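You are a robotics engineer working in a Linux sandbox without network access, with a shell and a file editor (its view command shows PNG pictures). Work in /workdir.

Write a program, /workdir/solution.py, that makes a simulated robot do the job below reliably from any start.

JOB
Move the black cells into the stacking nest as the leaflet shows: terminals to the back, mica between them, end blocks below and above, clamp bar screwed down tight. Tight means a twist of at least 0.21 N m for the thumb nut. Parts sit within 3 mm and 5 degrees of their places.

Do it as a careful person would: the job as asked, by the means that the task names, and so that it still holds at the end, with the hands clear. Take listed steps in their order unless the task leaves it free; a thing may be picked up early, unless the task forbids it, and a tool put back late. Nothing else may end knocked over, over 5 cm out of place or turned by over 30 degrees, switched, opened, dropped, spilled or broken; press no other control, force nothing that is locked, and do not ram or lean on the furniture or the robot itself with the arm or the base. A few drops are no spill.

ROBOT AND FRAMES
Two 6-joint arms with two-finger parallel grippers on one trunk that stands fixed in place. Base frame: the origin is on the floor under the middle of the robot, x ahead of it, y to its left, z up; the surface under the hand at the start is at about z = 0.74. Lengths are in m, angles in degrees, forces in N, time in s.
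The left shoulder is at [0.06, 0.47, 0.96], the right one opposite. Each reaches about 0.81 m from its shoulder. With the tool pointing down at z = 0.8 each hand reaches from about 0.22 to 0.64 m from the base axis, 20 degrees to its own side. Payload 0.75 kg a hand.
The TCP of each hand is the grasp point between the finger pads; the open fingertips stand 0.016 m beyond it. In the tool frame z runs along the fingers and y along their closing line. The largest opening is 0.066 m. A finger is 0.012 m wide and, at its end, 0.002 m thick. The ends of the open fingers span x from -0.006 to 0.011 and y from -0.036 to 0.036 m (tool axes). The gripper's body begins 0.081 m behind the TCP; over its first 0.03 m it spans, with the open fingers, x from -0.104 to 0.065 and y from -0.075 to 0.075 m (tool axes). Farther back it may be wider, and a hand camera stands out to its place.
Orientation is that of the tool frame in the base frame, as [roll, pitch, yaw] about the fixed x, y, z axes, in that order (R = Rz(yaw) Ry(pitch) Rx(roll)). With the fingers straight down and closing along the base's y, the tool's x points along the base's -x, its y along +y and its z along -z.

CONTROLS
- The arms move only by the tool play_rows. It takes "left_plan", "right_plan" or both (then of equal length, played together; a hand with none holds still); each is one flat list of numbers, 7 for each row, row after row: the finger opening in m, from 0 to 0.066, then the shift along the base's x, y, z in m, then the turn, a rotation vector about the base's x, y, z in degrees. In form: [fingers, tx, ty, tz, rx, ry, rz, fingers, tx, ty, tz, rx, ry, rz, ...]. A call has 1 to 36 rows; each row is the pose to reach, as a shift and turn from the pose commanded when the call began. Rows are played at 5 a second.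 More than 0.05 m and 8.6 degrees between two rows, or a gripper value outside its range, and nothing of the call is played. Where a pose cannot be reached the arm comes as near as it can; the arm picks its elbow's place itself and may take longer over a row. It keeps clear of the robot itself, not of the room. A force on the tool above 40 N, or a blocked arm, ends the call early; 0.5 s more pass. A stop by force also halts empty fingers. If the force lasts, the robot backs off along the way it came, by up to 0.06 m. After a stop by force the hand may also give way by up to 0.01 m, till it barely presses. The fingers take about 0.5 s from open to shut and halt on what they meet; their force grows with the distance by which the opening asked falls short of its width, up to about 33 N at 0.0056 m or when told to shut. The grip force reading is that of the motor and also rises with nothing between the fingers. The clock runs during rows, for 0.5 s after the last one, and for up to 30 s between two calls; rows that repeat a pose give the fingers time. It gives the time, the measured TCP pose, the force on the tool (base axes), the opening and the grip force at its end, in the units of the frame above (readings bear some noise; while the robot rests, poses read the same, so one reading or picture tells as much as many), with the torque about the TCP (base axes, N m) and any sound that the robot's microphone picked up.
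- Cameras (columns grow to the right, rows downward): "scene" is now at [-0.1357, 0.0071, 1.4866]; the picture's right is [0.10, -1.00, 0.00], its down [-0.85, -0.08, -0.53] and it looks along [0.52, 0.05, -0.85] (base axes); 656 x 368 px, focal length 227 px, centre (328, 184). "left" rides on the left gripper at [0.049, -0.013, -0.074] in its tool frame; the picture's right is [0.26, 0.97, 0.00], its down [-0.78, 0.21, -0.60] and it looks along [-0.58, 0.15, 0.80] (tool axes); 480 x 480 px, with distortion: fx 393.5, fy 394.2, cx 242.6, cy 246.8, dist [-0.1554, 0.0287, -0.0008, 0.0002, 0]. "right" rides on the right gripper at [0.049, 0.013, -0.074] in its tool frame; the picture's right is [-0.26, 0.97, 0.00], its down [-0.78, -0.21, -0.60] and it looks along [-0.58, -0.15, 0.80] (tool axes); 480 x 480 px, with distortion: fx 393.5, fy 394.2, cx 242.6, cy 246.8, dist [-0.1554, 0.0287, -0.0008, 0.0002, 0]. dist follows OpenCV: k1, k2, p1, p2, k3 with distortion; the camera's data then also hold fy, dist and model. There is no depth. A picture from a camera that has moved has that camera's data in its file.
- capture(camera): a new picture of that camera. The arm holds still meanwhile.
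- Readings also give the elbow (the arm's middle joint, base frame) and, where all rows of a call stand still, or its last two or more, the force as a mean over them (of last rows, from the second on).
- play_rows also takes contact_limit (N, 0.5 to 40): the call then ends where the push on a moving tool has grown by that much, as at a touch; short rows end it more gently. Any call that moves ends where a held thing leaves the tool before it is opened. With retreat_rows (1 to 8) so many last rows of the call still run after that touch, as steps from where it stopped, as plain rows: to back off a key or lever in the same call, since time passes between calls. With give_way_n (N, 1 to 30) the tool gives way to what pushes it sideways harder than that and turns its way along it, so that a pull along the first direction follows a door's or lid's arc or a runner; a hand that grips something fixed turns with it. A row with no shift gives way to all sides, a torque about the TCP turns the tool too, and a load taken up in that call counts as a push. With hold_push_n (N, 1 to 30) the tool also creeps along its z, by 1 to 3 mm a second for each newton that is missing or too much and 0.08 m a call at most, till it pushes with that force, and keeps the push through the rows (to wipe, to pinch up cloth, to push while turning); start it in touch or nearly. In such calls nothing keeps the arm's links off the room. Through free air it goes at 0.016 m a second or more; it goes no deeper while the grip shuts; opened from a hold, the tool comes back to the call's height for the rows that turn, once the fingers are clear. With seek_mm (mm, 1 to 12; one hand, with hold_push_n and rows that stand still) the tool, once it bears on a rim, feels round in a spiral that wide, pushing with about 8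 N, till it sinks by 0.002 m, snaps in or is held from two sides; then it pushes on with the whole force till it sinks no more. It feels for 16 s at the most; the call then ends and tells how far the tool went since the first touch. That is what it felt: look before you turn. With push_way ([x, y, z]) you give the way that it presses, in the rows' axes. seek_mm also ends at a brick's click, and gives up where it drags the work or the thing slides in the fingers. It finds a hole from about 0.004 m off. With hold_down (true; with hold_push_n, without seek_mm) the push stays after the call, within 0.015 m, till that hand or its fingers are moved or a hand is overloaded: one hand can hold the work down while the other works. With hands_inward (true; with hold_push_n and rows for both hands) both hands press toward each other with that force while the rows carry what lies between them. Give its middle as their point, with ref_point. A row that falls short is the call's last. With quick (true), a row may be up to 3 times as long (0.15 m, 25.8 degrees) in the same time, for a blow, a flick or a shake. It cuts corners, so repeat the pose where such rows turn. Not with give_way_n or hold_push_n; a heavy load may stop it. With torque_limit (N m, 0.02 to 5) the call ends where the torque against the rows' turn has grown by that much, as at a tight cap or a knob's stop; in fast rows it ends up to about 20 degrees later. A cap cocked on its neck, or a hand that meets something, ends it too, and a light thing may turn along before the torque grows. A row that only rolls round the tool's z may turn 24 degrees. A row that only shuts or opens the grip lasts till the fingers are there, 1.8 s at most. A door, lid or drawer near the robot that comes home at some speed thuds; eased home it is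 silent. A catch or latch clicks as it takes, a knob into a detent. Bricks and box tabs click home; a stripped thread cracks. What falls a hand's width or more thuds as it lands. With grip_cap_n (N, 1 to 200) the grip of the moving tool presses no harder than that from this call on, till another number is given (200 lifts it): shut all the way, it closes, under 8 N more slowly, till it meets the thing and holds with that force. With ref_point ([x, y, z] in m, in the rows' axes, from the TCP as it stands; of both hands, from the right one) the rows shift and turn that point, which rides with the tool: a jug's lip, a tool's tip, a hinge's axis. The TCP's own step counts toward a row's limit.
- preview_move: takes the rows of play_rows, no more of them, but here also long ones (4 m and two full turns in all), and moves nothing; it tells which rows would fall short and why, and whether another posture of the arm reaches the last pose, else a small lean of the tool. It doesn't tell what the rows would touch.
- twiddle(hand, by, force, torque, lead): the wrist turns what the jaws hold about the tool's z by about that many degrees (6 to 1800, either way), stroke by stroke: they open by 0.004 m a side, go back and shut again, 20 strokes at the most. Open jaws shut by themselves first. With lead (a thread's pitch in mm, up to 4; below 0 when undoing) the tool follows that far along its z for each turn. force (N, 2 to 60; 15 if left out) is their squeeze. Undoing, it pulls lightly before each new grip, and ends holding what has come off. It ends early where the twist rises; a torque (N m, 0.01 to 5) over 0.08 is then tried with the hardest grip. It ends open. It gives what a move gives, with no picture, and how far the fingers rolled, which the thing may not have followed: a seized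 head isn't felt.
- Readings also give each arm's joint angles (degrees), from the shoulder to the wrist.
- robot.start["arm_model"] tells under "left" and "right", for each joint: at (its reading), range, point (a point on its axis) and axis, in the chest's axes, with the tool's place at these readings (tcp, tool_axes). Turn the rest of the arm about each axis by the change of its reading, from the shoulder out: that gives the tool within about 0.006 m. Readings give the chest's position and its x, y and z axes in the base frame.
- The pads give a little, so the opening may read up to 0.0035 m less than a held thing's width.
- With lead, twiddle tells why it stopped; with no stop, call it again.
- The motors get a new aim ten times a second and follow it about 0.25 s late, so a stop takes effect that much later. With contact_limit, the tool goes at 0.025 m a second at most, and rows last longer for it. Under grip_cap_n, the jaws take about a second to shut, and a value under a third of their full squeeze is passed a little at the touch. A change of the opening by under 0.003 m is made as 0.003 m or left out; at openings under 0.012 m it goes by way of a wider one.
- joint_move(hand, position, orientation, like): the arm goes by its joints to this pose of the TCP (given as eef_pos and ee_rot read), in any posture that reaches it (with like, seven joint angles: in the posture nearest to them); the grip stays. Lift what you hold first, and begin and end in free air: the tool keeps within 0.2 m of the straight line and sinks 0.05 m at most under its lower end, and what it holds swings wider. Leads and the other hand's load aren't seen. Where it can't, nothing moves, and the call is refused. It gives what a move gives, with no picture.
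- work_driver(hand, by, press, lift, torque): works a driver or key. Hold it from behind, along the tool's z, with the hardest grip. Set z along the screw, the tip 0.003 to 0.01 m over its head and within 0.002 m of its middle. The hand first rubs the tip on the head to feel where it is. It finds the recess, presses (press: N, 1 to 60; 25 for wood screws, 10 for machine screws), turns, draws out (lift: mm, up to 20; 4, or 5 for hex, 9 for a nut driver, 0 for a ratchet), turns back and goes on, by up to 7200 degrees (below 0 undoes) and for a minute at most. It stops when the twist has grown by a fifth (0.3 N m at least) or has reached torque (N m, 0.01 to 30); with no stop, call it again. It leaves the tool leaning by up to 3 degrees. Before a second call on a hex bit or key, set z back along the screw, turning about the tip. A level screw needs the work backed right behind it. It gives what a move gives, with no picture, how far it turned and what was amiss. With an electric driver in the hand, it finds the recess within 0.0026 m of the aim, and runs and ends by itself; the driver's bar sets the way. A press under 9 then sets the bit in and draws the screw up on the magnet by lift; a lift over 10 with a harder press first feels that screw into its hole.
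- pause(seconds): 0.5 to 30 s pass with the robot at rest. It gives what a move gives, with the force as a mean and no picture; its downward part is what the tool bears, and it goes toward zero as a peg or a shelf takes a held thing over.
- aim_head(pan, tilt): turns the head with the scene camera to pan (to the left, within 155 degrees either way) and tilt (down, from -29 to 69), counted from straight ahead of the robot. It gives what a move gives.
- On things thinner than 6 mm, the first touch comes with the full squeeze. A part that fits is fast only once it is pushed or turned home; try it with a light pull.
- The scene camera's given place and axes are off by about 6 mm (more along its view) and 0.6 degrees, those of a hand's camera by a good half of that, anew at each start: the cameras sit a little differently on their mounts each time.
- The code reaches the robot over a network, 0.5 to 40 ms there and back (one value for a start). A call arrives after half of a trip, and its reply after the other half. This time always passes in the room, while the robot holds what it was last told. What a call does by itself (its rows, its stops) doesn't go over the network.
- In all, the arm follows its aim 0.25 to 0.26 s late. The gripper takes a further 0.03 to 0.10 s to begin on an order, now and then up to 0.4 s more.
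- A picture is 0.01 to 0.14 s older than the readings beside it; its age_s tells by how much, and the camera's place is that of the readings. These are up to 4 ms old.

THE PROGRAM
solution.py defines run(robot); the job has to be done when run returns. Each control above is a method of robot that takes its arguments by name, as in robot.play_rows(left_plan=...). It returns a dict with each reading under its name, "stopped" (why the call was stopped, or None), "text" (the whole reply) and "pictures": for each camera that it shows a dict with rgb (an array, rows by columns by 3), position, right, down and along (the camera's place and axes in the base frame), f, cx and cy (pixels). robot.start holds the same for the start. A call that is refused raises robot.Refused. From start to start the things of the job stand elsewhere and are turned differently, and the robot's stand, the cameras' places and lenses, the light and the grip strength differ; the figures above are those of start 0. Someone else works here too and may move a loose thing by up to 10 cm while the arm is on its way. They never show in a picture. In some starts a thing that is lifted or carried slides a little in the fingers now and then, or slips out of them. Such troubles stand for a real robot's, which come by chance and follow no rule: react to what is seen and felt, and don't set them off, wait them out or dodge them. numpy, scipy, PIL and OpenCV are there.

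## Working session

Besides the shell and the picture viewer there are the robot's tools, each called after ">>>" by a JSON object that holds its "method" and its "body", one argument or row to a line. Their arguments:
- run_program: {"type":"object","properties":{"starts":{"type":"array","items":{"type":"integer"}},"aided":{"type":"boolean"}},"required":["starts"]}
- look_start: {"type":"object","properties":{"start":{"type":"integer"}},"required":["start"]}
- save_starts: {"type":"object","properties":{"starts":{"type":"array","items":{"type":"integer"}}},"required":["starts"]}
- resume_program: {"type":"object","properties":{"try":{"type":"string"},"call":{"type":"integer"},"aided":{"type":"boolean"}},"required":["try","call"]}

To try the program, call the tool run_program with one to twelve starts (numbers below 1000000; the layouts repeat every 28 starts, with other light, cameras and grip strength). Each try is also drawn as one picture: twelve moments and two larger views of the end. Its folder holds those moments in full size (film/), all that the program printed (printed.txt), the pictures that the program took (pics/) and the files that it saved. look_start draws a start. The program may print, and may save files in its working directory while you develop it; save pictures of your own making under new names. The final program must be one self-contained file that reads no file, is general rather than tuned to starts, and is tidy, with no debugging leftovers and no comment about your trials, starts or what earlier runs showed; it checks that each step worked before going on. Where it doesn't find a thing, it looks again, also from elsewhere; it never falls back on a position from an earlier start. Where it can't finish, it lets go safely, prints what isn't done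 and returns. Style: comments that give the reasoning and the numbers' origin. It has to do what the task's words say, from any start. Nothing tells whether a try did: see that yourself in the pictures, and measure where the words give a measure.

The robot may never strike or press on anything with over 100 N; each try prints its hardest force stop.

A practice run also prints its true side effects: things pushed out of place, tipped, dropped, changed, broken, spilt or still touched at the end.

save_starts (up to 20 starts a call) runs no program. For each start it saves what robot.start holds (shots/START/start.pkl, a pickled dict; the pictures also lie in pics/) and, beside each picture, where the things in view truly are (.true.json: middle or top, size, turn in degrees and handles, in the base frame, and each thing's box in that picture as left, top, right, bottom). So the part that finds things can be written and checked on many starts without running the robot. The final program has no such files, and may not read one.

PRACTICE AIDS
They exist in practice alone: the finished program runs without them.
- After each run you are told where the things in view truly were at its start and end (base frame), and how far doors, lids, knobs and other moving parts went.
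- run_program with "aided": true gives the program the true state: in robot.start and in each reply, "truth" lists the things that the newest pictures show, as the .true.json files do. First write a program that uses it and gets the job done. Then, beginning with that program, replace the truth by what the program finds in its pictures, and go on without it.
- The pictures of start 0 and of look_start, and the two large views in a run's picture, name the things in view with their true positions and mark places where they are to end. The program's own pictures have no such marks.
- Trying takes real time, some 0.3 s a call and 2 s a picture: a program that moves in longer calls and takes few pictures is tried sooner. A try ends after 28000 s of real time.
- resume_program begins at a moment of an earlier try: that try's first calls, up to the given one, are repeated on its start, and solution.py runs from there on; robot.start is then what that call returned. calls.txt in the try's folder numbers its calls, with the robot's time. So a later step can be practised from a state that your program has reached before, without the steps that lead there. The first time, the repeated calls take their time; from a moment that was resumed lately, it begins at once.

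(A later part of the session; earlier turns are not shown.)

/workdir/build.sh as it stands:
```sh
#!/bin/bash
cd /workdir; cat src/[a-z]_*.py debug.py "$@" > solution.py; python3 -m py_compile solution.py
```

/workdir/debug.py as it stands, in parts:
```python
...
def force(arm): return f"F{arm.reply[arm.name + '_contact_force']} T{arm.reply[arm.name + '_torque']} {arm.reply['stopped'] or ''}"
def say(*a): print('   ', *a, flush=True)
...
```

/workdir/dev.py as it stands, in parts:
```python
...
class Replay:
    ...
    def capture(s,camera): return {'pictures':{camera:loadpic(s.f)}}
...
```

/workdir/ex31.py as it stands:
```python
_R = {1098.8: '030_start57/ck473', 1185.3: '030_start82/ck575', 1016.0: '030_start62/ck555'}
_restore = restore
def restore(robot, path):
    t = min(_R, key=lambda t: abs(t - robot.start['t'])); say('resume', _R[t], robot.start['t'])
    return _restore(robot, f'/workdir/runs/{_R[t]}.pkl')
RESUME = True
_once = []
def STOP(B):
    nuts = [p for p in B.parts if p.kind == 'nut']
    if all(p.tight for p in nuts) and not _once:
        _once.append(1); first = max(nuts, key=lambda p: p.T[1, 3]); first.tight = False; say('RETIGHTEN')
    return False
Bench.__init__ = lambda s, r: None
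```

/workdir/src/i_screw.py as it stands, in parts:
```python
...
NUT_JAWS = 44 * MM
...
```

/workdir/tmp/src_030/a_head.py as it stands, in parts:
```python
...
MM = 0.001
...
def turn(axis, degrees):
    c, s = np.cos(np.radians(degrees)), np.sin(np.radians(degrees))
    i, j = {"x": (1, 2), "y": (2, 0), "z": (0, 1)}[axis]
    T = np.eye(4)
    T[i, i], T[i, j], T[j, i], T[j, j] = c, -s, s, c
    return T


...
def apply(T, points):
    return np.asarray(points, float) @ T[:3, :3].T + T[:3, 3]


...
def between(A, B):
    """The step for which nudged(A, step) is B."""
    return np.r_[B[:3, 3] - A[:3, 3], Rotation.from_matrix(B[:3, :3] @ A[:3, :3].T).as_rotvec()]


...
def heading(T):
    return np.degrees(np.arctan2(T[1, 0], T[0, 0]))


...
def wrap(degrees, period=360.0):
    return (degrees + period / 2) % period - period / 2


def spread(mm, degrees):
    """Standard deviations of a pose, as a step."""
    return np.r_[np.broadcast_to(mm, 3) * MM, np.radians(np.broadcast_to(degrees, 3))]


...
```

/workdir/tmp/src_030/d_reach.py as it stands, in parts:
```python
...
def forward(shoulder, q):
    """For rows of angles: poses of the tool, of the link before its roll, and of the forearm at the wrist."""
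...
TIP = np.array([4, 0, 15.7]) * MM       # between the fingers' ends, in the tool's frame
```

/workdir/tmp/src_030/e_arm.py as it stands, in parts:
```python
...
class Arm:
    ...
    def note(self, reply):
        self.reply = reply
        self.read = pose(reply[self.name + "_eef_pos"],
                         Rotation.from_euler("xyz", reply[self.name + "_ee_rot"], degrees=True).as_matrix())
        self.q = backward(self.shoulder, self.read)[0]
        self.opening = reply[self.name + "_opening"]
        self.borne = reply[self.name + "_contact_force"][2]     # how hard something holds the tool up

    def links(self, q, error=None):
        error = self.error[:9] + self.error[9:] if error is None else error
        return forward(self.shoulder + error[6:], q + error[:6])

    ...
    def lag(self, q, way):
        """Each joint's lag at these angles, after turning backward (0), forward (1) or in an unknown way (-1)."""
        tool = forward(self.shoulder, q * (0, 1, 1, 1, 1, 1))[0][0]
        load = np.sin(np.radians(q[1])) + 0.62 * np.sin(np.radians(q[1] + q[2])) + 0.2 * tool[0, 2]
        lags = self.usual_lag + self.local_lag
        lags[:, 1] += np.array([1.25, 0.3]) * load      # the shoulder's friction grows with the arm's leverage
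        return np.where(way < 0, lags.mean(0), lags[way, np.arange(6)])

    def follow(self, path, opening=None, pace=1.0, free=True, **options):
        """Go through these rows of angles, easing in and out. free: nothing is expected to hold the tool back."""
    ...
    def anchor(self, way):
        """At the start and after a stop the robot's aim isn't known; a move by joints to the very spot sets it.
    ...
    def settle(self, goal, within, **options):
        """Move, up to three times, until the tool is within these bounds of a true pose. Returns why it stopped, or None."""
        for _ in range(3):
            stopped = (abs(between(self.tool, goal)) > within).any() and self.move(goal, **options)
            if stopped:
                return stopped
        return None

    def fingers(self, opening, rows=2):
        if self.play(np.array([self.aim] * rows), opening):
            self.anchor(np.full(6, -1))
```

>>> {"method": "resume_program", "body": {
  "try": "030_start57",
  "call": 473
}}

```text
start 57: the program ran to its end; ended at 1864 s after 259 calls; force stops 0; side effects: none; picture: runs/033_start57/film.png
truly, at the start (base frame, m): end block middle [0.377, -0.215, 0.756], turned -94.0 degrees; black cell middle [0.435, 0.207, 0.763], turned -90.0 degrees; mica strip middle [0.382, -0.388, 0.751], turned -87.0 degrees; black cell middle [0.521, 0.207, 0.763], turned 90.0 degrees; mica strip middle [0.478, -0.215, 0.751], turned -92.0 degrees; black cell middle [0.615, 0.207, 0.763], turned -90.0 degrees; mica strip middle [0.465, -0.385, 0.751], turned -98.0 degrees; black cell middle [0.435, 0.38, 0.763], turned -90.0 degrees; mica strip middle [0.559, -0.217, 0.751], turned -88.0 degrees; black cell middle [0.525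, 0.38, 0.763], turned -90.0 degrees; mica strip middle [0.593, -0.387, 0.751], turned -98.0 degrees; black cell middle [0.611, 0.38, 0.763], turned 90.0 degrees; end block middle [0.637, -0.216, 0.756], turned -90.0 degrees; clamp bar middle [0.423, 0.0, 0.746], turned -90.0 degrees; thumb nut middle [0.367, -0.039, 0.749], turned 15.0 degrees; thumb nut middle [0.355, 0.158, 0.749], turned 130.0 degrees
truly, at the end (base frame, m): end block middle [0.53, 0.0, 0.768], turned -90.0 degrees; black cell middle [0.532, 0.0, 0.781], turned -90.0 degrees; black cell middle [0.532, 0.0, 0.848], turned -90.0 degrees; mica strip middle [0.529, 0.001, 0.806], turned -90.0 degrees; black cell middle [0.532, -0.001, 0.831], turned -90.0 degrees; black cell middle [0.532, -0.001, 0.798], turned -90.0 degrees; mica strip middle [0.529, 0.0, 0.823], turned -90.0 degrees; black cell middle [0.532, 0.0, 0.814], turned -90.0 degrees; mica strip middle [0.529, 0.0, 0.857], turned -90.0 degrees; black cell middle [0.532, -0.001, 0.865], turned -90.0 degrees; end block middle [0.529, -0.001, 0.878], turned -90.0 degrees; clamp bar middle [0.53, -0.001, 0.891], turned -90.0 degrees; thumb nut middle [0.53, -0.097, 0.906], turned -9.0 degrees; thumb nut middle [0.53, 0.097, 0.906], turned -142.0 degrees; blue cell middle [0.445, -0.71, 0.797], turned 90.0 degrees; blue cell middle [0.445, -0.795, 0.797], turned -90.0 degrees
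e F[10.6, 6.7, -1.5] T[-0.12, 0.17, 0.35]  [-0.6  1.5 -0.1] 2 22
    twist True F[5.5, 2.7, -1.2] T[0.0, 0.01, 0.25]  [-0.4  0.5 -0.6] 3 22
    twist True F[5.9, 0.4, -0.3] T[-0.14, 0.06, 0.1]  [-0.8 -0.8 -0.6] 4 22
    twist True F[4.0, 0.7, -0.8] T[-0.02, 0.12, 0.27]  [-0.7 -0.3 -0.8] 5 22
    twist True F[3.7, 0.9, 1.2] T[-0.18, 0.11, 0.33]  [-0.   0.8 -0.9] 6 22
CHECKPOINT 16 call 692 t=1432.3,1788.1 cpu=15
    RETIGHTEN
  look24 c695 left fix 177/196 d=[-0.1 -0.4  0.7 -0.1 -0.1 -0. ] | 61/80 d=[ 0.   0.1  0.  -0.   0.   0. ]
    nut [0.0, 97.1, 166.3, -0.0, 0.0, 0.0] 0.7176470588235294
  look25 c699 left fix 166/196 d=[-0.3  0.5 -0.7  0.2  0.1 -0. ] | 59/77 d=[ 0.   0.1  0.  -0.   0.   0. ]
    nut [0.0, 97.1, 166.3, -0.0, 0.0, 0.0] 0.7195121951219512
    STOP F[-3.4, 2.5, 2.1] T[-0.08, -0.07, -0.11] stopped in row 14 (left hand): the torque grew by the amount asked; the commanded pose is now the measured one
    twist False F[-7.9, 6.3, 1.4] T[-0.13, -0.03, -0.08]  [-6.6  3.2 -1.7] 9 22
  look26 c707 left fix 173/201 d=[ 0.1 -0.5  0.5 -0.2 -0.1 -0. ] | 55/70 d=[ 0.   0.1  0.2 -0.   0.   0. ]
    nut [0.0, 97.1, 166.3, -0.0, 0.0, 0.0] 0.7333333333333333
    twist True F[4.7, -6.4, 0.5] T[0.03, 0.1, 0.27]  [ 0.5  0.2 -0.1] 0 22
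    twist True F[9.1, -9.3, -0.9] T[-0.04, 0.02, 0.31]  [ 1.2  0.6 -0.2] 1 22
    twist True F[6.5, -6.3, 0.1] T[-0.03, -0.01, 0.2]  [ 0.5 -0.2 -0.2] 2 22
    twist True F[5.6, -6.3, -0.1] T[-0.01, 0.02, 0.2]  [ 0.4 -0.2 -0.5] 3 22
    twist True F[6.2, -6.0, 0.4] T[0.15, 0.03, 0.05]  [-1.1 -0.  -0.6] 4 22
    twist True F[1.8, -3.6, -0.4] T[0.11, 0.07, 0.31]  [-1.1 -0.1 -0.8] 5 22
    twist True F[1.1, -3.1, -0.2] T[0.0, 0.09, 0.28]  [-1.9  0.1 -0.6] 6 22
  look27 c720 left fix 171/203 d=[-0.1 -0.1  0.1  0.   0.  -0. ] | 53/70 d=[ 0.   0.1  0.1 -0.   0.  -0. ]
    nut [0.0, 97.1, 166.3, -0.0, 0.0, -0.0] 0.7066666666666667
    twist True F[5.6, -8.1, 1.4] T[0.12, 0.16, 0.31]  [ 0.1 -0.  -0.2] 0 22
    twist True F[5.6, -7.1, 0.5] T[0.0, 0.02, 0.48]  [ 1.3  0.1 -0.6] 1 22
    twist True F[9.1, -8.9, -0.7] T[0.0, 0.12, 0.28]  [ 1.8  0.4 -0.5] 2 22
    twist True F[7.7, -7.7, -0.9] T[0.07, 0.04, 0.18]  [ 2.5  0.1 -0.6] 3 22
    twist True F[7.7, -7.0, -0.8] T[0.1, 0.04, 0.07]  [ 0.8 -0.  -0.7] 4 22
    twist True F[4.7, -6.0, -0.3] T[0.19, 0.02, 0.27]  [-0.3 -0.3 -0.7] 5 22
    twist True F[5.9, -5.7, -1.5] T[0.17, 0.0, 0.41]  [-0.2 -0.2 -0.9] 6 22
CHECKPOINT 16 call 731 t=1858.7,1793.4 cpu=17
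Done: the stack is built and clamped.
```

```bash
cd /workdir; grep -E "twist|nut \[|Trouble|CHECK" runs/033_start57/printed.txt | cut -c1-120 | sed 's/stopped in row/row/; s/(.*hand): the torque grew.*//' | head -100
```

```text
CHECKPOINT 15 call 473 t=1098.8,1098.8 cpu=0
    nut [-0.1, 97.1, 174.1, -0.0, 0.0, 0.0] 0.684931506849315
    nut [-0.1, 97.1, 174.2, -0.0, 0.0, 0.0] 0.8620689655172413
    twist False F[-7.5, 2.4, -0.9] T[0.05, -0.19, 0.07]  [-0.2  0.6 -0.9] 21 22
    nut [-0.1, 97.1, 173.7, 0.0, -0.0, 0.0] 0.8095238095238095
    twist False F[-7.1, 2.4, -1.9] T[0.0, -0.1, 0.12]  [ 0.8  0.5 -1.2] 21 22
    twist False F[-5.6, 2.4, -0.3] T[0.01, -0.01, 0.09]  [ 1.1  0.9 -1. ] 21 22
    twist False F[-5.1, 2.0, -0.7] T[0.02, -0.09, 0.03]  [ 1.   1.4 -1.2] 21 22
    twist False F[-4.9, 2.4, 0.2] T[0.03, -0.12, 0.12]  [ 0.1  0.5 -1. ] 21 22
    nut [-0.1, 97.0, 171.9, 0.0, -0.0, 0.0] 0.7954545454545454
    twist False F[-6.1, 3.5, -1.8] T[-0.02, -0.15, 0.1]  [ 0.4  0.4 -1.4] 21 22
    twist False F[-8.0, 3.8, -1.4] T[-0.02, -0.09, 0.1]  [ 0.1  0.2 -1.2] 21 22
    twist False F[-7.5, 3.1, 0.1] T[0.1, 0.09, 0.13]  [-0.2 -0.5 -1. ] 21 22
    twist False F[-6.1, 1.5, -0.6] T[0.05, -0.12, 0.08]  [-0.5  0.1 -1.1] 21 22
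    nut [-0.1, 97.1, 170.2, 0.0, -0.0, 0.0] 0.6744186046511628
    twist False F[-5.4, 2.2, -2.9] T[0.03, -0.12, 0.1]  [-0.3 -0.3 -1. ] 21 22
    twist False F[-8.7, 4.1, -1.0] T[0.06, 0.06, 0.11]  [ 1.6  1.9 -1. ] 21 22
    twist False F[-7.0, 4.2, -0.9] T[0.01, -0.15, 0.07]  [ 1.5  1.4 -0.9] 21 22
    twist False F[-6.2, 2.2, -0.6] T[-0.05, -0.16, 0.12]  [ 1.7  1.8 -1.2] 21 22
    nut [-0.2, 97.1, 167.4, -0.0, -0.0, 0.0] 0.5
    twist False F[-6.7, 3.1, -0.9] T[0.02, -0.14, 0.09]  [ 1.9  2.7 -1. ] 21 22
    twist False F[-6.5, 4.2, -0.3] T[-0.09, -0.17, 0.11]  [ 2.2  2.5 -1.2] 21 22
    twist False F[-5.9, 2.5, -0.9] T[0.11, -0.12, 0.11]  [ 1.9  3.  -1.2] 21 22
    twist False F[-9.7, 9.5, 3.1] T[0.1, 0.14, -0.05]  [ 3.5 11.2 -1.2] 21 22
    nut [0.0, 97.0, 166.3, -0.0, 0.0, 0.0] 0.6984126984126984
    twist True F[5.5, -8.3, -0.3] T[0.03, 0.08, 0.34]  [ 0.9  0.  -0.5] 0 22
    twist True F[6.8, -7.5, -3.0] T[-0.06, 0.06, 0.25]  [ 1.9  0.5 -0.1] 1 22
    twist True F[8.2, -8.5, -1.5] T[0.01, -0.01, 0.26]  [ 1.7  0.4 -0.3] 2 22
    twist True F[5.8, -4.6, -1.7] T[-0.01, -0.06, 0.16]  [ 0.6  0.1 -0.5] 3 22
    twist True F[3.6, -4.0, -0.6] T[0.21, 0.06, 0.22]  [-0.   0.2 -0.6] 4 22
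    twist True F[2.4, -4.3, -1.1] T[0.16, 0.11, 0.33]  [-0.4  0.2 -0.6] 5 22
    twist True F[-0.4, -2.1, 0.3] T[0.02, 0.18, 0.34]  [-1.4  0.3 -0.8] 6 22
CHECKPOINT 15 call 567 t=1425.7,1098.8 cpu=5
CHECKPOINT 16 call 597 t=1432.3,1465.6 cpu=10
    nut [-0.0, -96.9, 173.9, -0.0, -0.0, -0.0] 0.7391304347826086
    nut [-0.0, -96.8, 173.9, -0.1, -0.0, -0.0] 0.75
    twist False F[-8.9, -8.8, -0.2] T[0.19, -0.07, 0.1]  [ 0.7 -1.2  0.3] 21 22
    nut [-0.0, -96.9, 173.4, -0.0, -0.0, -0.0] 0.7564102564102564
    twist False F[-7.4, -8.4, 0.1] T[0.06, -0.15, 0.09]  [ 1.6 -1.9  0.1] 21 22
    twist False F[-7.6, -9.2, -0.3] T[0.22, -0.09, 0.08]  [ 0.3 -0.4 -0.1] 21 22
    twist False F[-8.0, -8.8, -0.7] T[0.21, -0.12, 0.09]  [ 0.7 -0.9 -0. ] 21 22
    twist False F[-8.3, -9.9, 0.1] T[0.11, -0.15, 0.05]  [ 0.3 -0.5 -0.2] 21 22
    nut [-0.0, -97.0, 171.6, -0.0, -0.0, -0.0] 0.7012987012987013
    twist False F[-7.7, -9.3, 1.0] T[0.15, -0.02, 0.07]  [ 0.7 -1.7  0.1] 21 22
    twist False F[-5.8, -7.2, -0.2] T[0.19, -0.03, 0.08]  [ 1.5 -1.9 -0.2] 21 22
    twist False F[-6.0, -7.6, 1.1] T[0.23, -0.05, 0.08]  [ 1.9 -3.2 -0. ] 21 22
    twist False F[-5.8, -9.1, 0.1] T[0.05, -0.15, 0.1]  [ 1.  -1.4 -0.1] 21 22
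    nut [-0.1, -97.0, 169.7, -0.0, -0.0, -0.0] 0.75
    twist False F[-6.3, -8.3, 1.2] T[-0.09, -0.12, 0.11]  [ 0.  -0.1 -0.2] 21 22
    twist False F[-4.7, -7.5, -0.9] T[0.1, -0.16, 0.08]  [ 1.7 -2.2 -0. ] 21 22
    twist False F[-5.7, -7.6, 0.8] T[0.03, -0.15, 0.06]  [ 0.6 -0.7 -0.3] 21 22
    twist False F[-5.5, -6.6, 0.7] T[-0.09, -0.07, 0.11]  [ 1.1 -1.5  0.2] 21 22
    nut [0.1, -97.1, 167.9, 0.0, 0.0, -0.0] 0.7837837837837838
    twist False F[-8.4, -8.5, 2.6] T[0.11, -0.02, 0.06]  [ 0.7 -0.7  0. ] 21 22
    twist False F[-4.8, -7.1, 0.6] T[-0.08, -0.1, 0.08]  [ 0.7 -1.2  0.2] 21 22
    twist False F[-5.3, -7.8, 2.3] T[-0.01, -0.13, 0.09]  [ 0.7 -1.  -0.3] 21 22
    twist False F[5.1, 3.3, -0.2] T[-0.15, 0.06, 0.18]  [-0.1 -1.3  0.1] 4 22
    nut [-0.0, -96.9, 166.4, -0.1, 0.0, -0.0] 0.803030303030303
    twist True F[8.1, 3.6, -0.8] T[-0.12, -0.04, 0.31]  [-0.2  0.5 -0.4] 0 22
    twist True F[7.5, 4.0, -0.4] T[-0.09, -0.03, 0.29]  [-0.5  0.9 -0.4] 1 22
    twist True F[10.6, 6.7, -1.5] T[-0.12, 0.17, 0.35]  [-0.6  1.5 -0.1] 2 22
    twist True F[5.5, 2.7, -1.2] T[0.0, 0.01, 0.25]  [-0.4  0.5 -0.6] 3 22
    twist True F[5.9, 0.4, -0.3] T[-0.14, 0.06, 0.1]  [-0.8 -0.8 -0.6] 4 22
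    twist True F[4.0, 0.7, -0.8] T[-0.02, 0.12, 0.27]  [-0.7 -0.3 -0.8] 5 22
    twist True F[3.7, 0.9, 1.2] T[-0.18, 0.11, 0.33]  [-0.   0.8 -0.9] 6 22
CHECKPOINT 16 call 692 t=1432.3,1788.1 cpu=15
    nut [0.0, 97.1, 166.3, -0.0, 0.0, 0.0] 0.7176470588235294
    nut [0.0, 97.1, 166.3, -0.0, 0.0, 0.0] 0.7195121951219512
    twist False F[-7.9, 6.3, 1.4] T[-0.13, -0.03, -0.08]  [-6.6  3.2 -1.7] 9 22
    nut [0.0, 97.1, 166.3, -0.0, 0.0, 0.0] 0.7333333333333333
    twist True F[4.7, -6.4, 0.5] T[0.03, 0.1, 0.27]  [ 0.5  0.2 -0.1] 0 22
    twist True F[9.1, -9.3, -0.9] T[-0.04, 0.02, 0.31]  [ 1.2  0.6 -0.2] 1 22
    twist True F[6.5, -6.3, 0.1] T[-0.03, -0.01, 0.2]  [ 0.5 -0.2 -0.2] 2 22
    twist True F[5.6, -6.3, -0.1] T[-0.01, 0.02, 0.2]  [ 0.4 -0.2 -0.5] 3 22
    twist True F[6.2, -6.0, 0.4] T[0.15, 0.03, 0.05]  [-1.1 -0.  -0.6] 4 22
    twist True F[1.8, -3.6, -0.4] T[0.11, 0.07, 0.31]  [-1.1 -0.1 -0.8] 5 22
    twist True F[1.1, -3.1, -0.2] T[0.0, 0.09, 0.28]  [-1.9  0.1 -0.6] 6 22
    nut [0.0, 97.1, 166.3, -0.0, 0.0, -0.0] 0.7066666666666667
    twist True F[5.6, -8.1, 1.4] T[0.12, 0.16, 0.31]  [ 0.1 -0.  -0.2] 0 22
    twist True F[5.6, -7.1, 0.5] T[0.0, 0.02, 0.48]  [ 1.3  0.1 -0.6] 1 22
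    twist True F[9.1, -8.9, -0.7] T[0.0, 0.12, 0.28]  [ 1.8  0.4 -0.5] 2 22
    twist True F[7.7, -7.7, -0.9] T[0.07, 0.04, 0.18]  [ 2.5  0.1 -0.6] 3 22
    twist True F[7.7, -7.0, -0.8] T[0.1, 0.04, 0.07]  [ 0.8 -0.  -0.7] 4 22
    twist True F[4.7, -6.0, -0.3] T[0.19, 0.02, 0.27]  [-0.3 -0.3 -0.7] 5 22
    twist True F[5.9, -5.7, -1.5] T[0.17, 0.0, 0.41]  [-0.2 -0.2 -0.9] 6 22
CHECKPOINT 16 call 731 t=1858.7,1793.4 cpu=17
```

```bash
cd /workdir && cp ex31.py ex32.py && cat >> ex32.py <<'E'
_twist, _k = twist, [0]
class Enough(Exception): pass
def twist(arm, path, twists=None):
    _k[0] += 1
    def nut():
        r = arm.robot.capture(camera=arm.name); TT = r['truth']; TT = TT['things'] if isinstance(TT, dict) else TT
        return [t for t in TT if t['name'] == 'thumb nut' and t['centre'][2] > 0.85]
    if _k[0] < 17:
        r = _twist(arm, path, twists)
        if _k[0] >= 15: say('TRUE', nut())
        return r
    g = apply(arm.tool, TIP); h0 = heading(arm.tool @ turn('z', 90))
    fine = np.array([np.interp(np.arange(0, len(path) - 1, 0.4), np.arange(len(path)), j) for j in path.T]).T
    for q in fine[:45 if _k[0] == 17 else 25]:
        arm.follow(q[None], pace=0.3, free=False)
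        t = nut()
        say('FINE', _k[0], round(wrap(heading(arm.tool @ turn('z', 90)) - h0), 1), t and t[0]['yaw'], force(arm), arm.opening, (apply(arm.tool, TIP) - g) * 1000)
        if np.linalg.norm(apply(arm.tool, TIP) - g) > 7 * MM: break
    if _k[0] == 19: arm.fingers(NUT_JAWS, 2); raise Enough
    return True
_run = run
def run(robot):
    try: _run(robot)
    except Enough: pass
E
./build.sh ex32.py
```

```text
(no output)
```

>>> {"method": "resume_program", "body": {
  "try": "030_start57",
  "call": 473,
  "aided": true
}}

```text
start 57: the program ran to its end; ended at 1554 s after 285 calls; force stops 0; side effects: none; picture: runs/034_start57/film.png
truly, at the start (base frame, m): end block middle [0.377, -0.215, 0.756], turned -94.0 degrees; black cell middle [0.435, 0.207, 0.763], turned -90.0 degrees; mica strip middle [0.382, -0.388, 0.751], turned -87.0 degrees; black cell middle [0.521, 0.207, 0.763], turned 90.0 degrees; mica strip middle [0.478, -0.215, 0.751], turned -92.0 degrees; black cell middle [0.615, 0.207, 0.763], turned -90.0 degrees; mica strip middle [0.465, -0.385, 0.751], turned -98.0 degrees; black cell middle [0.435, 0.38, 0.763], turned -90.0 degrees; mica strip middle [0.559, -0.217, 0.751], turned -88.0 degrees; black cell middle [0.525, 0.38, 0.763], turned -90.0 degrees; mica strip middle [0.593, -0.387, 0.751], turned -98.0 degrees; black cell middle [0.611, 0.38, 0.763], turned 90.0 degrees; end block middle [0.637, -0.216, 0.756], turned -90.0 degrees; clamp bar middle [0.423, 0.0, 0.746], turned -90.0 degrees; thumb nut middle [0.367, -0.039, 0.749], turned 15.0 degrees; thumb nut middle [0.355, 0.158, 0.749], turned 130.0 degrees
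truly, at the end (base frame, m): end block middle [0.53, 0.0, 0.768], turned -90.0 degrees; black cell middle [0.532, 0.0, 0.781], turned -90.0 degrees; black cell middle [0.532, 0.0, 0.848], turned -90.0 degrees; mica strip middle [0.529, 0.001, 0.806], turned -90.0 degrees; black cell middle [0.532, -0.001, 0.831], turned -90.0 degrees; mica strip middle [0.53, 0.0, 0.84], turned -90.0 degrees; black cell middle [0.532, -0.001, 0.798], turned -90.0 degrees; mica strip middle [0.529, 0.0, 0.823], turned -90.0 degrees; black cell middle [0.532, 0.0, 0.814], turned -90.0 degrees; mica strip middle [0.529, 0.0, 0.857], turned -90.0 degrees; black cell middle [0.532, -0.001, 0.865], turned -90.0 degrees; end block middle [0.529, -0.001, 0.878], turned -90.0 degrees; clamp bar middle [0.53, -0.001, 0.891], turned -90.0 degrees; thumb nut middle [0.367, -0.039, 0.749], turned 15.0 degrees; thumb nut middle [0.53, 0.097, 0.906], turned -145.0 degrees; stack leaflet middle [0.793, 0.043, 0.873], turned -90.0 degrees
.2  0.2 -2.4]
    FINE 18 -62.9 -139.0 F[0.7, -0.7, 0.4] T[-0.19, -0.08, 0.01]  0.0281 [-1.   0.1 -2.5]
  look7 c703 left fix 156/173 d=[ 0.   0.  -0.1  0.  -0.  -0. ] | 40/57 d=[ 0.   0.1  0.1 -0.   0.   0. ]
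    nut [0.0, 97.1, 166.0, -0.0, 0.0, 0.0] 0.6451612903225806
    FINE 19 -5.1 -139.0 F[9.8, -10.1, -0.2] T[0.05, 0.15, 0.32]  0.0281 [ 1.   0.3 -0.4]
    FINE 19 -7.2 -140.0 F[8.4, -9.7, -0.5] T[-0.09, 0.1, 0.27]  0.0284 [ 1.4  0.4 -0.4]
    FINE 19 -9.2 -140.0 F[7.2, -8.6, -0.5] T[-0.2, 0.12, 0.39]  0.0286 [ 1.9  0.5 -0.6]
    FINE 19 -12.7 -141.0 F[10.7, -10.2, -0.9] T[0.05, 0.03, 0.32]  0.0287 [ 2.3  1.  -0.3]
    FINE 19 -14.7 -141.0 F[11.1, -9.8, -2.5] T[-0.05, -0.05, 0.3]  0.0287 [ 2.   0.8 -0.2]
    FINE 19 -17.3 -141.0 F[10.6, -10.3, -2.3] T[0.0, -0.03, 0.27]  0.0288 [ 1.8  0.7 -0.2]
    FINE 19 -20.0 -141.0 F[10.0, -9.2, -0.5] T[0.03, 0.01, 0.27]  0.029 [ 1.6  0.3 -0.3]
    FINE 19 -22.8 -141.0 F[10.0, -9.7, -0.7] T[-0.02, 0.03, 0.17]  0.0288 [ 1.   0.2 -0.3]
    FINE 19 -24.9 -141.0 F[8.6, -8.5, -1.1] T[0.07, 0.09, 0.2]  0.0288 [ 0.6  0.2 -0.1]
    FINE 19 -27.0 -141.0 F[6.7, -6.2, -0.8] T[0.11, 0.04, 0.17]  0.0288 [ 0.1  0.1 -0.2]
    FINE 19 -30.2 -141.0 F[4.3, -5.0, 0.1] T[0.05, 0.03, 0.12]  0.0284 [-0.5  0.3 -0.3]
    FINE 19 -32.1 -141.0 F[2.5, -4.2, 1.2] T[0.16, 0.08, 0.19]  0.0283 [-0.3  0.3 -0.4]
    FINE 19 -34.3 -141.0 F[2.4, -4.1, -0.2] T[0.17, 0.06, 0.18]  0.0281 [ 0.1  0.4 -0.7]
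    FINE 19 -36.6 -141.0 F[5.3, -6.4, 0.2] T[0.11, 0.12, 0.28]  0.0281 [-0.   0.4 -0.6]
    FINE 19 -38.2 -142.0 F[3.1, -5.0, -0.2] T[0.05, 0.1, 0.3]  0.0281 [-0.2  0.4 -0.7]
    FINE 19 -40.5 -142.0 F[1.7, -4.6, 0.1] T[0.08, 0.12, 0.32]  0.0284 [-0.6  0.3 -0.8]
    FINE 19 -42.9 -142.0 F[-2.2, -0.8, 1.1] T[0.14, 0.14, 0.42]  0.0284 [-1.   0.3 -0.9]
    FINE 19 -45.4 -143.0 F[-2.7, -0.2, 1.6] T[0.06, 0.14, 0.33]  0.0286 [-1.4  0.5 -1. ]
    FINE 19 -48.0 -143.0 F[-6.6, 2.5, 3.0] T[0.01, 0.19, 0.4]  0.0286 [-1.7  0.7 -1.2]
    FINE 19 -50.0 -143.0 F[-8.8, 4.8, 4.8] T[0.05, 0.18, 0.39]  0.0286 [-2.1  1.  -1. ]
    FINE 19 -51.7 -144.0 F[-17.0, 10.0, 6.8] T[0.19, 0.23, 0.53]  0.0286 [-2.2  1.  -1.2]
    FINE 19 -55.0 -144.0 F[-11.5, 5.6, 3.8] T[0.08, 0.19, 0.29]  0.0283 [-2.9  1.6 -1.2]
    FINE 19 -57.4 -145.0 F[-22.8, 15.2, 11.5] T[0.11, 0.08, 0.31]  0.0281 [-2.9  2.  -1.4]
    FINE 19 -59.6 -145.0 F[-26.1, 17.1, 13.9] T[0.22, 0.13, 0.44]  0.0279 [-3.1  2.3 -1.6]
    FINE 19 -63.7 -145.0 F[-13.7, 10.2, 7.7] T[0.02, 0.22, -0.19]  0.0283 [-0.6  1.5 -2.7]
```

```bash
cd /workdir && grep -E "FINE 1[78]|TRUE" runs/034_start57/printed.txt | cut -c1-330
```

```text
    TRUE [{'name': 'thumb nut', 'centre': [0.53, 0.097, 0.907], 'size': [0.03, 0.03, 0.018], 'yaw': 89.0, 'tilt': 0, 'foot_top_z': [0.898, 0.916]}]
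    TRUE [{'name': 'thumb nut', 'centre': [0.53, 0.097, 0.906], 'size': [0.03, 0.03, 0.018], 'yaw': -42.0, 'tilt': 0, 'foot_top_z': [0.897, 0.915]}]
    FINE 17 -6.2 -49.0 F[7.4, -8.4, -1.0] T[0.06, -0.14, 0.08]  0.0281 [-0.  -0.1 -0. ]
    FINE 17 -8.1 -51.0 F[3.9, -7.1, -0.3] T[0.1, -0.04, 0.1]  0.0281 [ 0.1 -0.1 -0.1]
    FINE 17 -10.5 -54.0 F[3.8, -5.2, -0.5] T[0.05, -0.06, 0.1]  0.0281 [ 0.1  0.2 -0.3]
    FINE 17 -13.7 -57.0 F[4.3, -6.6, 0.8] T[0.05, 0.13, 0.14]  0.0281 [ 0.1  0.2 -0.1]
    FINE 17 -15.6 -59.0 F[3.1, -4.6, -0.5] T[0.12, -0.09, 0.11]  0.0281 [ 0.2  0.2 -0.1]
    FINE 17 -18.2 -62.0 F[4.9, -6.8, -0.8] T[0.02, 0.16, 0.11]  0.0281 [ 0.2  0.3 -0.1]
    FINE 17 -20.9 -64.0 F[2.6, -6.0, 0.9] T[0.1, 0.13, 0.14]  0.0281 [ 0.4  0.3 -0.1]
    FINE 17 -22.8 -66.0 F[2.4, -5.2, -0.2] T[0.12, -0.02, 0.11]  0.0281 [ 0.6  0.2 -0.3]
    FINE 17 -25.3 -69.0 F[1.3, -4.2, -0.1] T[0.15, -0.06, 0.12]  0.0281 [ 0.6  0.2 -0.3]
    FINE 17 -27.9 -71.0 F[4.2, -4.6, 0.5] T[0.12, -0.09, 0.03]  0.0281 [ 0.5  0.4 -0.3]
    FINE 17 -30.5 -74.0 F[4.3, -6.4, -1.6] T[0.26, -0.07, 0.05]  0.0281 [ 0.5  0.5 -0.3]
    FINE 17 -33.2 -77.0 F[2.9, -6.2, 0.4] T[0.32, -0.08, 0.04]  0.0281 [ 0.6  0.7 -0.3]
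    FINE 17 -35.1 -79.0 F[3.9, -5.4, -1.0] T[0.32, -0.01, 0.09]  0.0281 [ 0.6  0.8 -0.3]
    FINE 17 -37.5 -81.0 F[3.1, -5.4, 0.2] T[0.35, -0.01, 0.06]  0.0281 [ 0.6  0.6 -0.4]
    FINE 17 -39.6 -83.0 F[1.7, -4.5, 1.5] T[0.17, 0.08, 0.05]  0.0281 [ 0.6  0.7 -0.4]
    FINE 17 -42.3 -86.0 F[5.5, -7.0, -0.2] T[0.19, 0.07, 0.1]  0.0281 [ 0.6  0.6 -0.6]
    FINE 17 -44.6 -88.0 F[-0.1, -2.4, 1.0] T[0.16, -0.09, 0.08]  0.0281 [ 0.8  0.6 -0.8]
    FINE 17 -46.9 -90.0 F[2.4, -4.5, 0.6] T[0.2, 0.11, 0.05]  0.0281 [ 0.7  0.7 -0.8]
    FINE 17 -49.4 -93.0 F[3.8, -5.6, 0.2] T[0.22, 0.08, 0.06]  0.0281 [ 0.7  0.8 -0.9]
    FINE 17 -51.7 -95.0 F[1.0, -2.5, -0.4] T[0.13, -0.09, 0.05]  0.0281 [ 0.8  0.7 -0.6]
    FINE 17 -54.3 -98.0 F[2.1, -3.8, -1.5] T[0.12, -0.09, 0.05]  0.0281 [ 0.7  0.7 -0.6]
    FINE 17 -56.9 -100.0 F[1.1, -4.8, 0.9] T[0.18, -0.05, 0.07]  0.0281 [ 0.8  0.7 -0.7]
    FINE 17 -58.8 -102.0 F[5.0, -6.0, -1.8] T[0.01, -0.05, 0.02]  0.0281 [ 0.7  0.8 -0.7]
    FINE 17 -61.6 -105.0 F[5.1, -4.8, -0.5] T[0.18, 0.08, -0.02]  0.0281 [ 0.7  0.8 -0.8]
    FINE 17 -63.6 -107.0 F[1.9, -3.0, -2.8] T[-0.1, -0.17, 0.02]  0.0281 [ 0.7  0.8 -0.8]
    FINE 17 -66.2 -110.0 F[1.8, -4.0, -0.5] T[-0.05, -0.18, 0.03]  0.0281 [ 0.7  0.8 -0.9]
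    FINE 17 -68.7 -112.0 F[2.6, -4.7, -0.6] T[0.04, -0.01, 0.04]  0.0281 [ 0.7  1.1 -1.4]
    FINE 17 -71.3 -115.0 F[1.6, -3.9, -10.0] T[-0.04, -0.21, 0.0]  0.0281 [ 0.4  1.1 -1.2]
    FINE 17 -73.2 -117.0 F[-5.7, 1.6, -0.5] T[-0.06, -0.2, 0.09]  0.0281 [ 0.6  1.  -1.2]
    FINE 17 -75.5 -119.0 F[-5.9, 2.6, 0.1] T[-0.07, -0.23, 0.1]  0.0281 [ 0.6  0.9 -1.2]
    FINE 17 -77.9 -121.0 F[-2.7, 0.8, 1.7] T[0.09, 0.07, 0.02]  0.0281 [ 0.6  0.9 -1.2]
    FINE 17 -80.1 -123.0 F[-9.7, 4.3, 2.4] T[-0.05, -0.2, 0.24]  0.0281 [ 0.4  1.1 -1.2]
    FINE 17 -82.4 -126.0 F[-5.9, 1.7, 0.6] T[-0.06, -0.08, 0.09]  0.0281 [ 0.3  1.1 -1.2]
    FINE 17 -85.2 -128.0 F[-6.4, 2.1, -0.1] T[0.08, -0.15, 0.14]  0.0281 [ 0.5  0.8 -1.2]
    FINE 17 -87.4 -130.0 F[-10.0, 4.5, 2.2] T[0.0, -0.25, 0.31]  0.0281 [ 0.6  0.8 -1.3]
    FINE 17 -89.8 -132.0 F[-8.5, 3.4, 1.0] T[-0.01, -0.04, 0.22]  0.0281 [ 0.8  0.8 -1.1]
    FINE 17 -91.9 -133.0 F[-7.7, 4.1, 1.4] T[0.05, -0.04, 0.24]  0.0283 [ 0.9  0.7 -1.2]
    FINE 17 -93.6 -135.0 F[-7.4, 3.5, 1.8] T[-0.14, 0.08, 0.3]  0.0283 [ 0.6  1.  -1.1]
    FINE 17 -96.2 -135.0 F[-7.2, 1.6, 1.7] T[-0.03, 0.03, 0.27]  0.0286 [ 0.9  0.8 -1.1]
    FINE 17 -99.4 -136.0 F[-4.6, 1.9, 0.8] T[0.0, 0.1, 0.21]  0.0287 [ 0.9  0.5 -1. ]
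    FINE 17 -101.9 -136.0 F[-7.0, 2.0, 0.3] T[0.02, -0.11, 0.3]  0.0288 [ 0.8  0.9 -1. ]
    FINE 17 -103.9 -136.0 F[-5.6, 0.5, -0.3] T[-0.06, 0.07, 0.24]  0.0288 [ 0.8  1.4 -1.1]
    FINE 17 -106.6 -136.0 F[-4.8, 0.9, 0.7] T[-0.06, 0.06, 0.2]  0.0288 [ 1.   0.9 -1.1]
    FINE 17 -109.3 -136.0 F[-6.9, 3.1, 1.5] T[-0.04, 0.09, 0.13]  0.0288 [ 1.1  0.8 -0.8]
    FINE 17 -111.7 -136.0 F[-5.7, 1.9, -0.4] T[-0.01, -0.08, 0.21]  0.0288 [ 1.   1.3 -0.8]
    FINE 18 -4.2 -137.0 F[5.6, -7.2, -0.1] T[-0.09, -0.1, 0.31]  0.0283 [-0.5 -0.6  0.1]
    FINE 18 -7.1 -137.0 F[6.3, -8.2, 0.4] T[-0.12, 0.04, 0.32]  0.0286 [-0.4 -0.5  0.2]
    FINE 18 -10.1 -137.0 F[3.4, -7.1, -0.2] T[-0.1, 0.03, 0.25]  0.0287 [-0.8 -0.8  0.1]
    FINE 18 -12.4 -137.0 F[4.4, -5.3, 0.5] T[-0.11, -0.02, 0.24]  0.0288 [-0.4 -0.4  0.1]
    FINE 18 -15.4 -137.0 F[5.7, -7.8, -0.2] T[-0.01, -0.04, 0.3]  0.0288 [-0.3 -0.4  0.1]
    FINE 18 -18.1 -138.0 F[5.4, -7.3, 1.1] T[0.02, 0.0, 0.23]  0.0288 [-0.  -0.2  0.1]
    FINE 18 -20.1 -138.0 F[6.9, -7.7, 0.5] T[-0.03, 0.03, 0.18]  0.0288 [ 0.  -0.1  0. ]
    FINE 18 -23.3 -138.0 F[5.1, -5.9, 1.2] T[0.13, 0.05, 0.19]  0.0288 [-0.3 -0.4 -0.1]
    FINE 18 -25.1 -138.0 F[6.2, -6.2, 1.6] T[0.14, 0.01, 0.17]  0.0287 [-0.5 -0.4 -0.1]
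    FINE 18 -27.8 -138.0 F[4.5, -6.2, 1.6] T[0.05, -0.02, 0.06]  0.0286 [-0.7 -0.4 -0.2]
    FINE 18 -29.8 -138.0 F[2.4, -4.2, 2.0] T[0.08, 0.03, 0.08]  0.0283 [-1.  -0.7 -0.4]
    FINE 18 -32.1 -138.0 F[3.4, -3.7, 2.2] T[0.08, 0.04, 0.15]  0.0281 [-0.3 -0.7 -0.7]
    FINE 18 -34.0 -138.0 F[3.0, -7.2, 2.7] T[-0.08, 0.01, 0.2]  0.0281 [-0.4 -0.6 -0.7]
    FINE 18 -35.9 -138.0 F[3.9, -3.4, 2.4] T[-0.02, 0.02, 0.3]  0.0283 [-0.6 -0.7 -0.7]
    FINE 18 -38.6 -138.0 F[4.6, -5.2, 2.6] T[-0.14, 0.1, 0.28]  0.0284 [-0.3 -0.2 -0.8]
    FINE 18 -40.7 -139.0 F[3.8, -5.7, 2.2] T[-0.05, 0.02, 0.26]  0.0287 [-0.6 -0.1 -0.9]
    FINE 18 -43.2 -139.0 F[4.1, -5.1, 2.0] T[-0.05, 0.14, 0.3]  0.0288 [-0.6 -0.  -1.1]
    FINE 18 -46.1 -139.0 F[3.5, -5.2, 3.7] T[-0.07, 0.11, 0.2]  0.0288 [-0.8  0.  -1.3]
    FINE 18 -48.4 -139.0 F[2.5, -3.4, 3.0] T[0.05, 0.05, 0.19]  0.029 [-0.6 -0.1 -1.4]
    FINE 18 -51.1 -139.0 F[4.8, -4.9, 3.0] T[0.1, 0.04, 0.17]  0.0288 [-0.8  0.1 -1.7]
    FINE 18 -53.5 -139.0 F[2.6, -3.1, 4.3] T[0.1, 0.06, 0.16]  0.0288 [-0.3 -0.3 -2.1]
    FINE 18 -56.0 -139.0 F[4.4, -4.6, 1.4] T[-0.03, 0.06, 0.1]  0.0288 [-0.5 -0.1 -2.2]
    FINE 18 -59.2 -139.0 F[4.6, -4.5, 4.1] T[0.13, -0.02, 0.02]  0.0284 [-0.9  0.1 -2.2]
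    FINE 18 -61.3 -139.0 F[2.8, -3.2, 1.9] T[0.12, 0.02, 0.12]  0.0283 [-1.2  0.2 -2.4]
    FINE 18 -62.9 -139.0 F[0.7, -0.7, 0.4] T[-0.19, -0.08, 0.01]  0.0281 [-1.   0.1 -2.5]
```

```bash
cd /workdir && python3 - <<'E'
import glob,re,numpy as np
for f in sorted(glob.glob('runs/0[23][026]_start*/printed.txt')):
    d={}; tw=[]
    for l in open(f):
        w=l.split()
        if w[:1]==['take']: arm=w[2]; kind=w[1]
        if w[:1]==['opening'] and len(w)==3: d.setdefault(arm,[]).append(float(w[2]))
        if w[:1]==['twists']: tw.append(max(eval(l.strip()[7:])))
    print(f.split('/')[1], {k:(np.median(v).round(1),min(v),max(v)) for k,v in d.items()}, tw)
E
grep -o '"[a-z_]*":' runs/034_start57/*.json 2>/dev/null | sort | uniq -c | head; ls runs/034_start57 | head -20
```

```text
020_start26 {} []
022_start28 {'right': (np.float64(27.0), 26.7, 27.6), 'left': (np.float64(27.1), 26.7, 27.7)} [0.43, 0.37, 0.37]
022_start29 {'right': (np.float64(32.7), 32.1, 33.4), 'left': (np.float64(25.7), 25.7, 25.7)} []
022_start38 {'right': (np.float64(33.0), 32.3, 33.4), 'left': (np.float64(33.0), 32.8, 33.1)} [0.58, 0.52]
022_start40 {'left': (np.float64(32.8), 32.5, 33.5), 'right': (np.float64(32.4), 31.8, 33.1)} [0.59, 0.51]
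022_start43 {'left': (np.float64(33.0), 32.8, 33.6), 'right': (np.float64(32.9), 32.8, 33.6)} [0.57, 0.56]
022_start45 {'right': (np.float64(32.2), 31.9, 32.4), 'left': (np.float64(32.0), 31.5, 32.8)} []
022_start51 {'right': (np.float64(33.0), 32.5, 33.4), 'left': (np.float64(32.7), 32.4, 33.3)} []
022_start54 {'left': (np.float64(28.0), 27.6, 28.7), 'right': (np.float64(27.8), 27.7, 28.6)} [0.46, 0.45]
026_start29 {'right': (np.float64(33.0), 32.5, 33.5), 'left': (np.float64(32.8), 32.7, 33.0)} []
026_start45 {'right': (np.float64(32.1), 31.7, 32.4), 'left': (np.float64(31.8), 31.8, 31.8)} []
030_start57 {'right': (np.float64(24.8), 24.5, 25.7), 'left': (np.float64(25.0), 24.4, 25.5)} []
030_start59 {'left': (np.float64(33.1), 32.4, 33.7), 'right': (np.float64(33.2), 32.4, 33.4)} [0.47, 0.52]
030_start62 {'left': (np.float64(21.1), 20.5, 21.3), 'right': (np.float64(20.7), 20.6, 20.9)} [0.38, 0.32, 0.47, 0.46]
030_start69 {'left': (np.float64(33.0), 32.5, 33.6), 'right': (np.float64(32.7), 32.4, 33.3)} [0.48, 0.54]
030_start70 {'right': (np.float64(33.0), 32.6, 33.4), 'left': (np.float64(32.9), 32.6, 33.4)} [0.38, 0.41, 0.55]
030_start73 {'right': (np.float64(33.0), 32.6, 33.6), 'left': (np.float64(33.1), 32.5, 33.6)} [0.57, 0.48]
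030_start79 {'right': (np.float64(22.1), 21.6, 22.6), 'left': (np.float64(22.2), 21.9, 22.8)} [0.39, 0.37]
030_start82 {'left': (np.float64(32.8), 32.5, 33.4), 'right': (np.float64(33.0), 32.7, 33.4)} [0.51, 0.47]
calls.txt
ck473.pkl
film
film.png
log.pkl
pics
printed.txt
solution.py
v000.jpg
v001.jpg
v002.jpg
v003.jpg
v004.jpg
v005.jpg
v006.jpg
v007.jpgTraceback (most recent call last):
  File "<stdin>", line 8, in <module>
  File "<string>", line 1
    += [arm.reply[arm.name + "_torque"][2]] * seated
    ^^
SyntaxError: invalid syntax
```

```bash
cd /workdir && cp ex31.py ex33.py && cat >> ex33.py <<'E'
_twist, _k = twist, [0]
class Enough(Exception): pass
def twist(arm, path, twists=None):
    _k[0] += 1
    def yaw():
        r = arm.robot.capture(camera=arm.name); TT = r['truth']; TT = TT['things'] if isinstance(TT, dict) else TT
        return [t['yaw'] for t in TT if t['name'] == 'thumb nut' and t['centre'][2] > 0.85]
    if _k[0] < 17: return _twist(arm, path, twists)
    P = np.vstack([arm.q, path])
    def regrip(i):
        arm.fingers(NUT_JAWS, 2)
        j = np.linalg.norm(P - arm.q, axis=1).argmin()
        arm.follow(P[np.linspace(j, i, abs(i - j) + 1).astype(int)])
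        arm.settle(arm.links(P[i])[0][0], spread([1.2, 1.2, 2.2], 2), pace=0.5)
        arm.fingers(0.0, 3)
    def go(i, j, per_row, tag):
        g = apply(arm.tool, TIP); sg = int(j > i)
        n = int(np.ceil(abs(j - i) * 6 / per_row)); goals = np.array([np.interp(np.linspace(i, j, n + 1)[1:], np.arange(len(P)), c) for c in P.T]).T
        aims = [q - arm.lag(q, (q > p).astype(int)) for p, q in zip(np.vstack([P[i], goals]), goals)]; aims.append(aims[-1])
        start = forward(arm.shoulder, arm.aim)[0][0]
        rows = [np.r_[0, between(start, T) / spread(1000, 1)] for T in forward(arm.shoulder, np.array(aims))[0]]
        arm.note(arm.robot.play_rows(**{arm.name + '_plan': np.ravel(rows).tolist()}, quick=per_row > 7.5)); arm.aim = aims[-1]
        if arm.reply['stopped']: arm.anchor(np.full(6, -1))
        say('GO', tag, i, j, per_row, yaw(), force(arm), (apply(arm.tool, TIP) - g) * 1000)
    def reset():
        for _ in range(4):
            regrip(12); go(12, 5, 6, 'undo')
            if yaw()[0] > -120: break
    go(0, 11, 6, 'approach')
    for per_row in (2, 7, 14, 22):
        for _ in range(4):
            regrip(3); go(3, 13, per_row, 'pass')
        if per_row == 2:
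            regrip(3); go(3, 4.5, 2, 'load')
            for _ in range(2): arm.note(arm.robot.pause(seconds=20)); say('GO hold', yaw(), force(arm))
        reset()
    arm.fingers(NUT_JAWS, 2); raise Enough
_run = run
def run(robot):
    try: _run(robot)
    except Enough: pass
E
sed -i 's/aims = \[q - arm.lag(q, (q > p).astype(int)) for p, q in zip(np.vstack(\[P\[i\], goals\]), goals)\]/aims = [q - arm.lag(q, (q > p).astype(int)) for p, q in zip(np.vstack([P[int(i)], goals]), goals)]/' ex33.py; ./build.sh ex33.py
```

```text
(no output)
```

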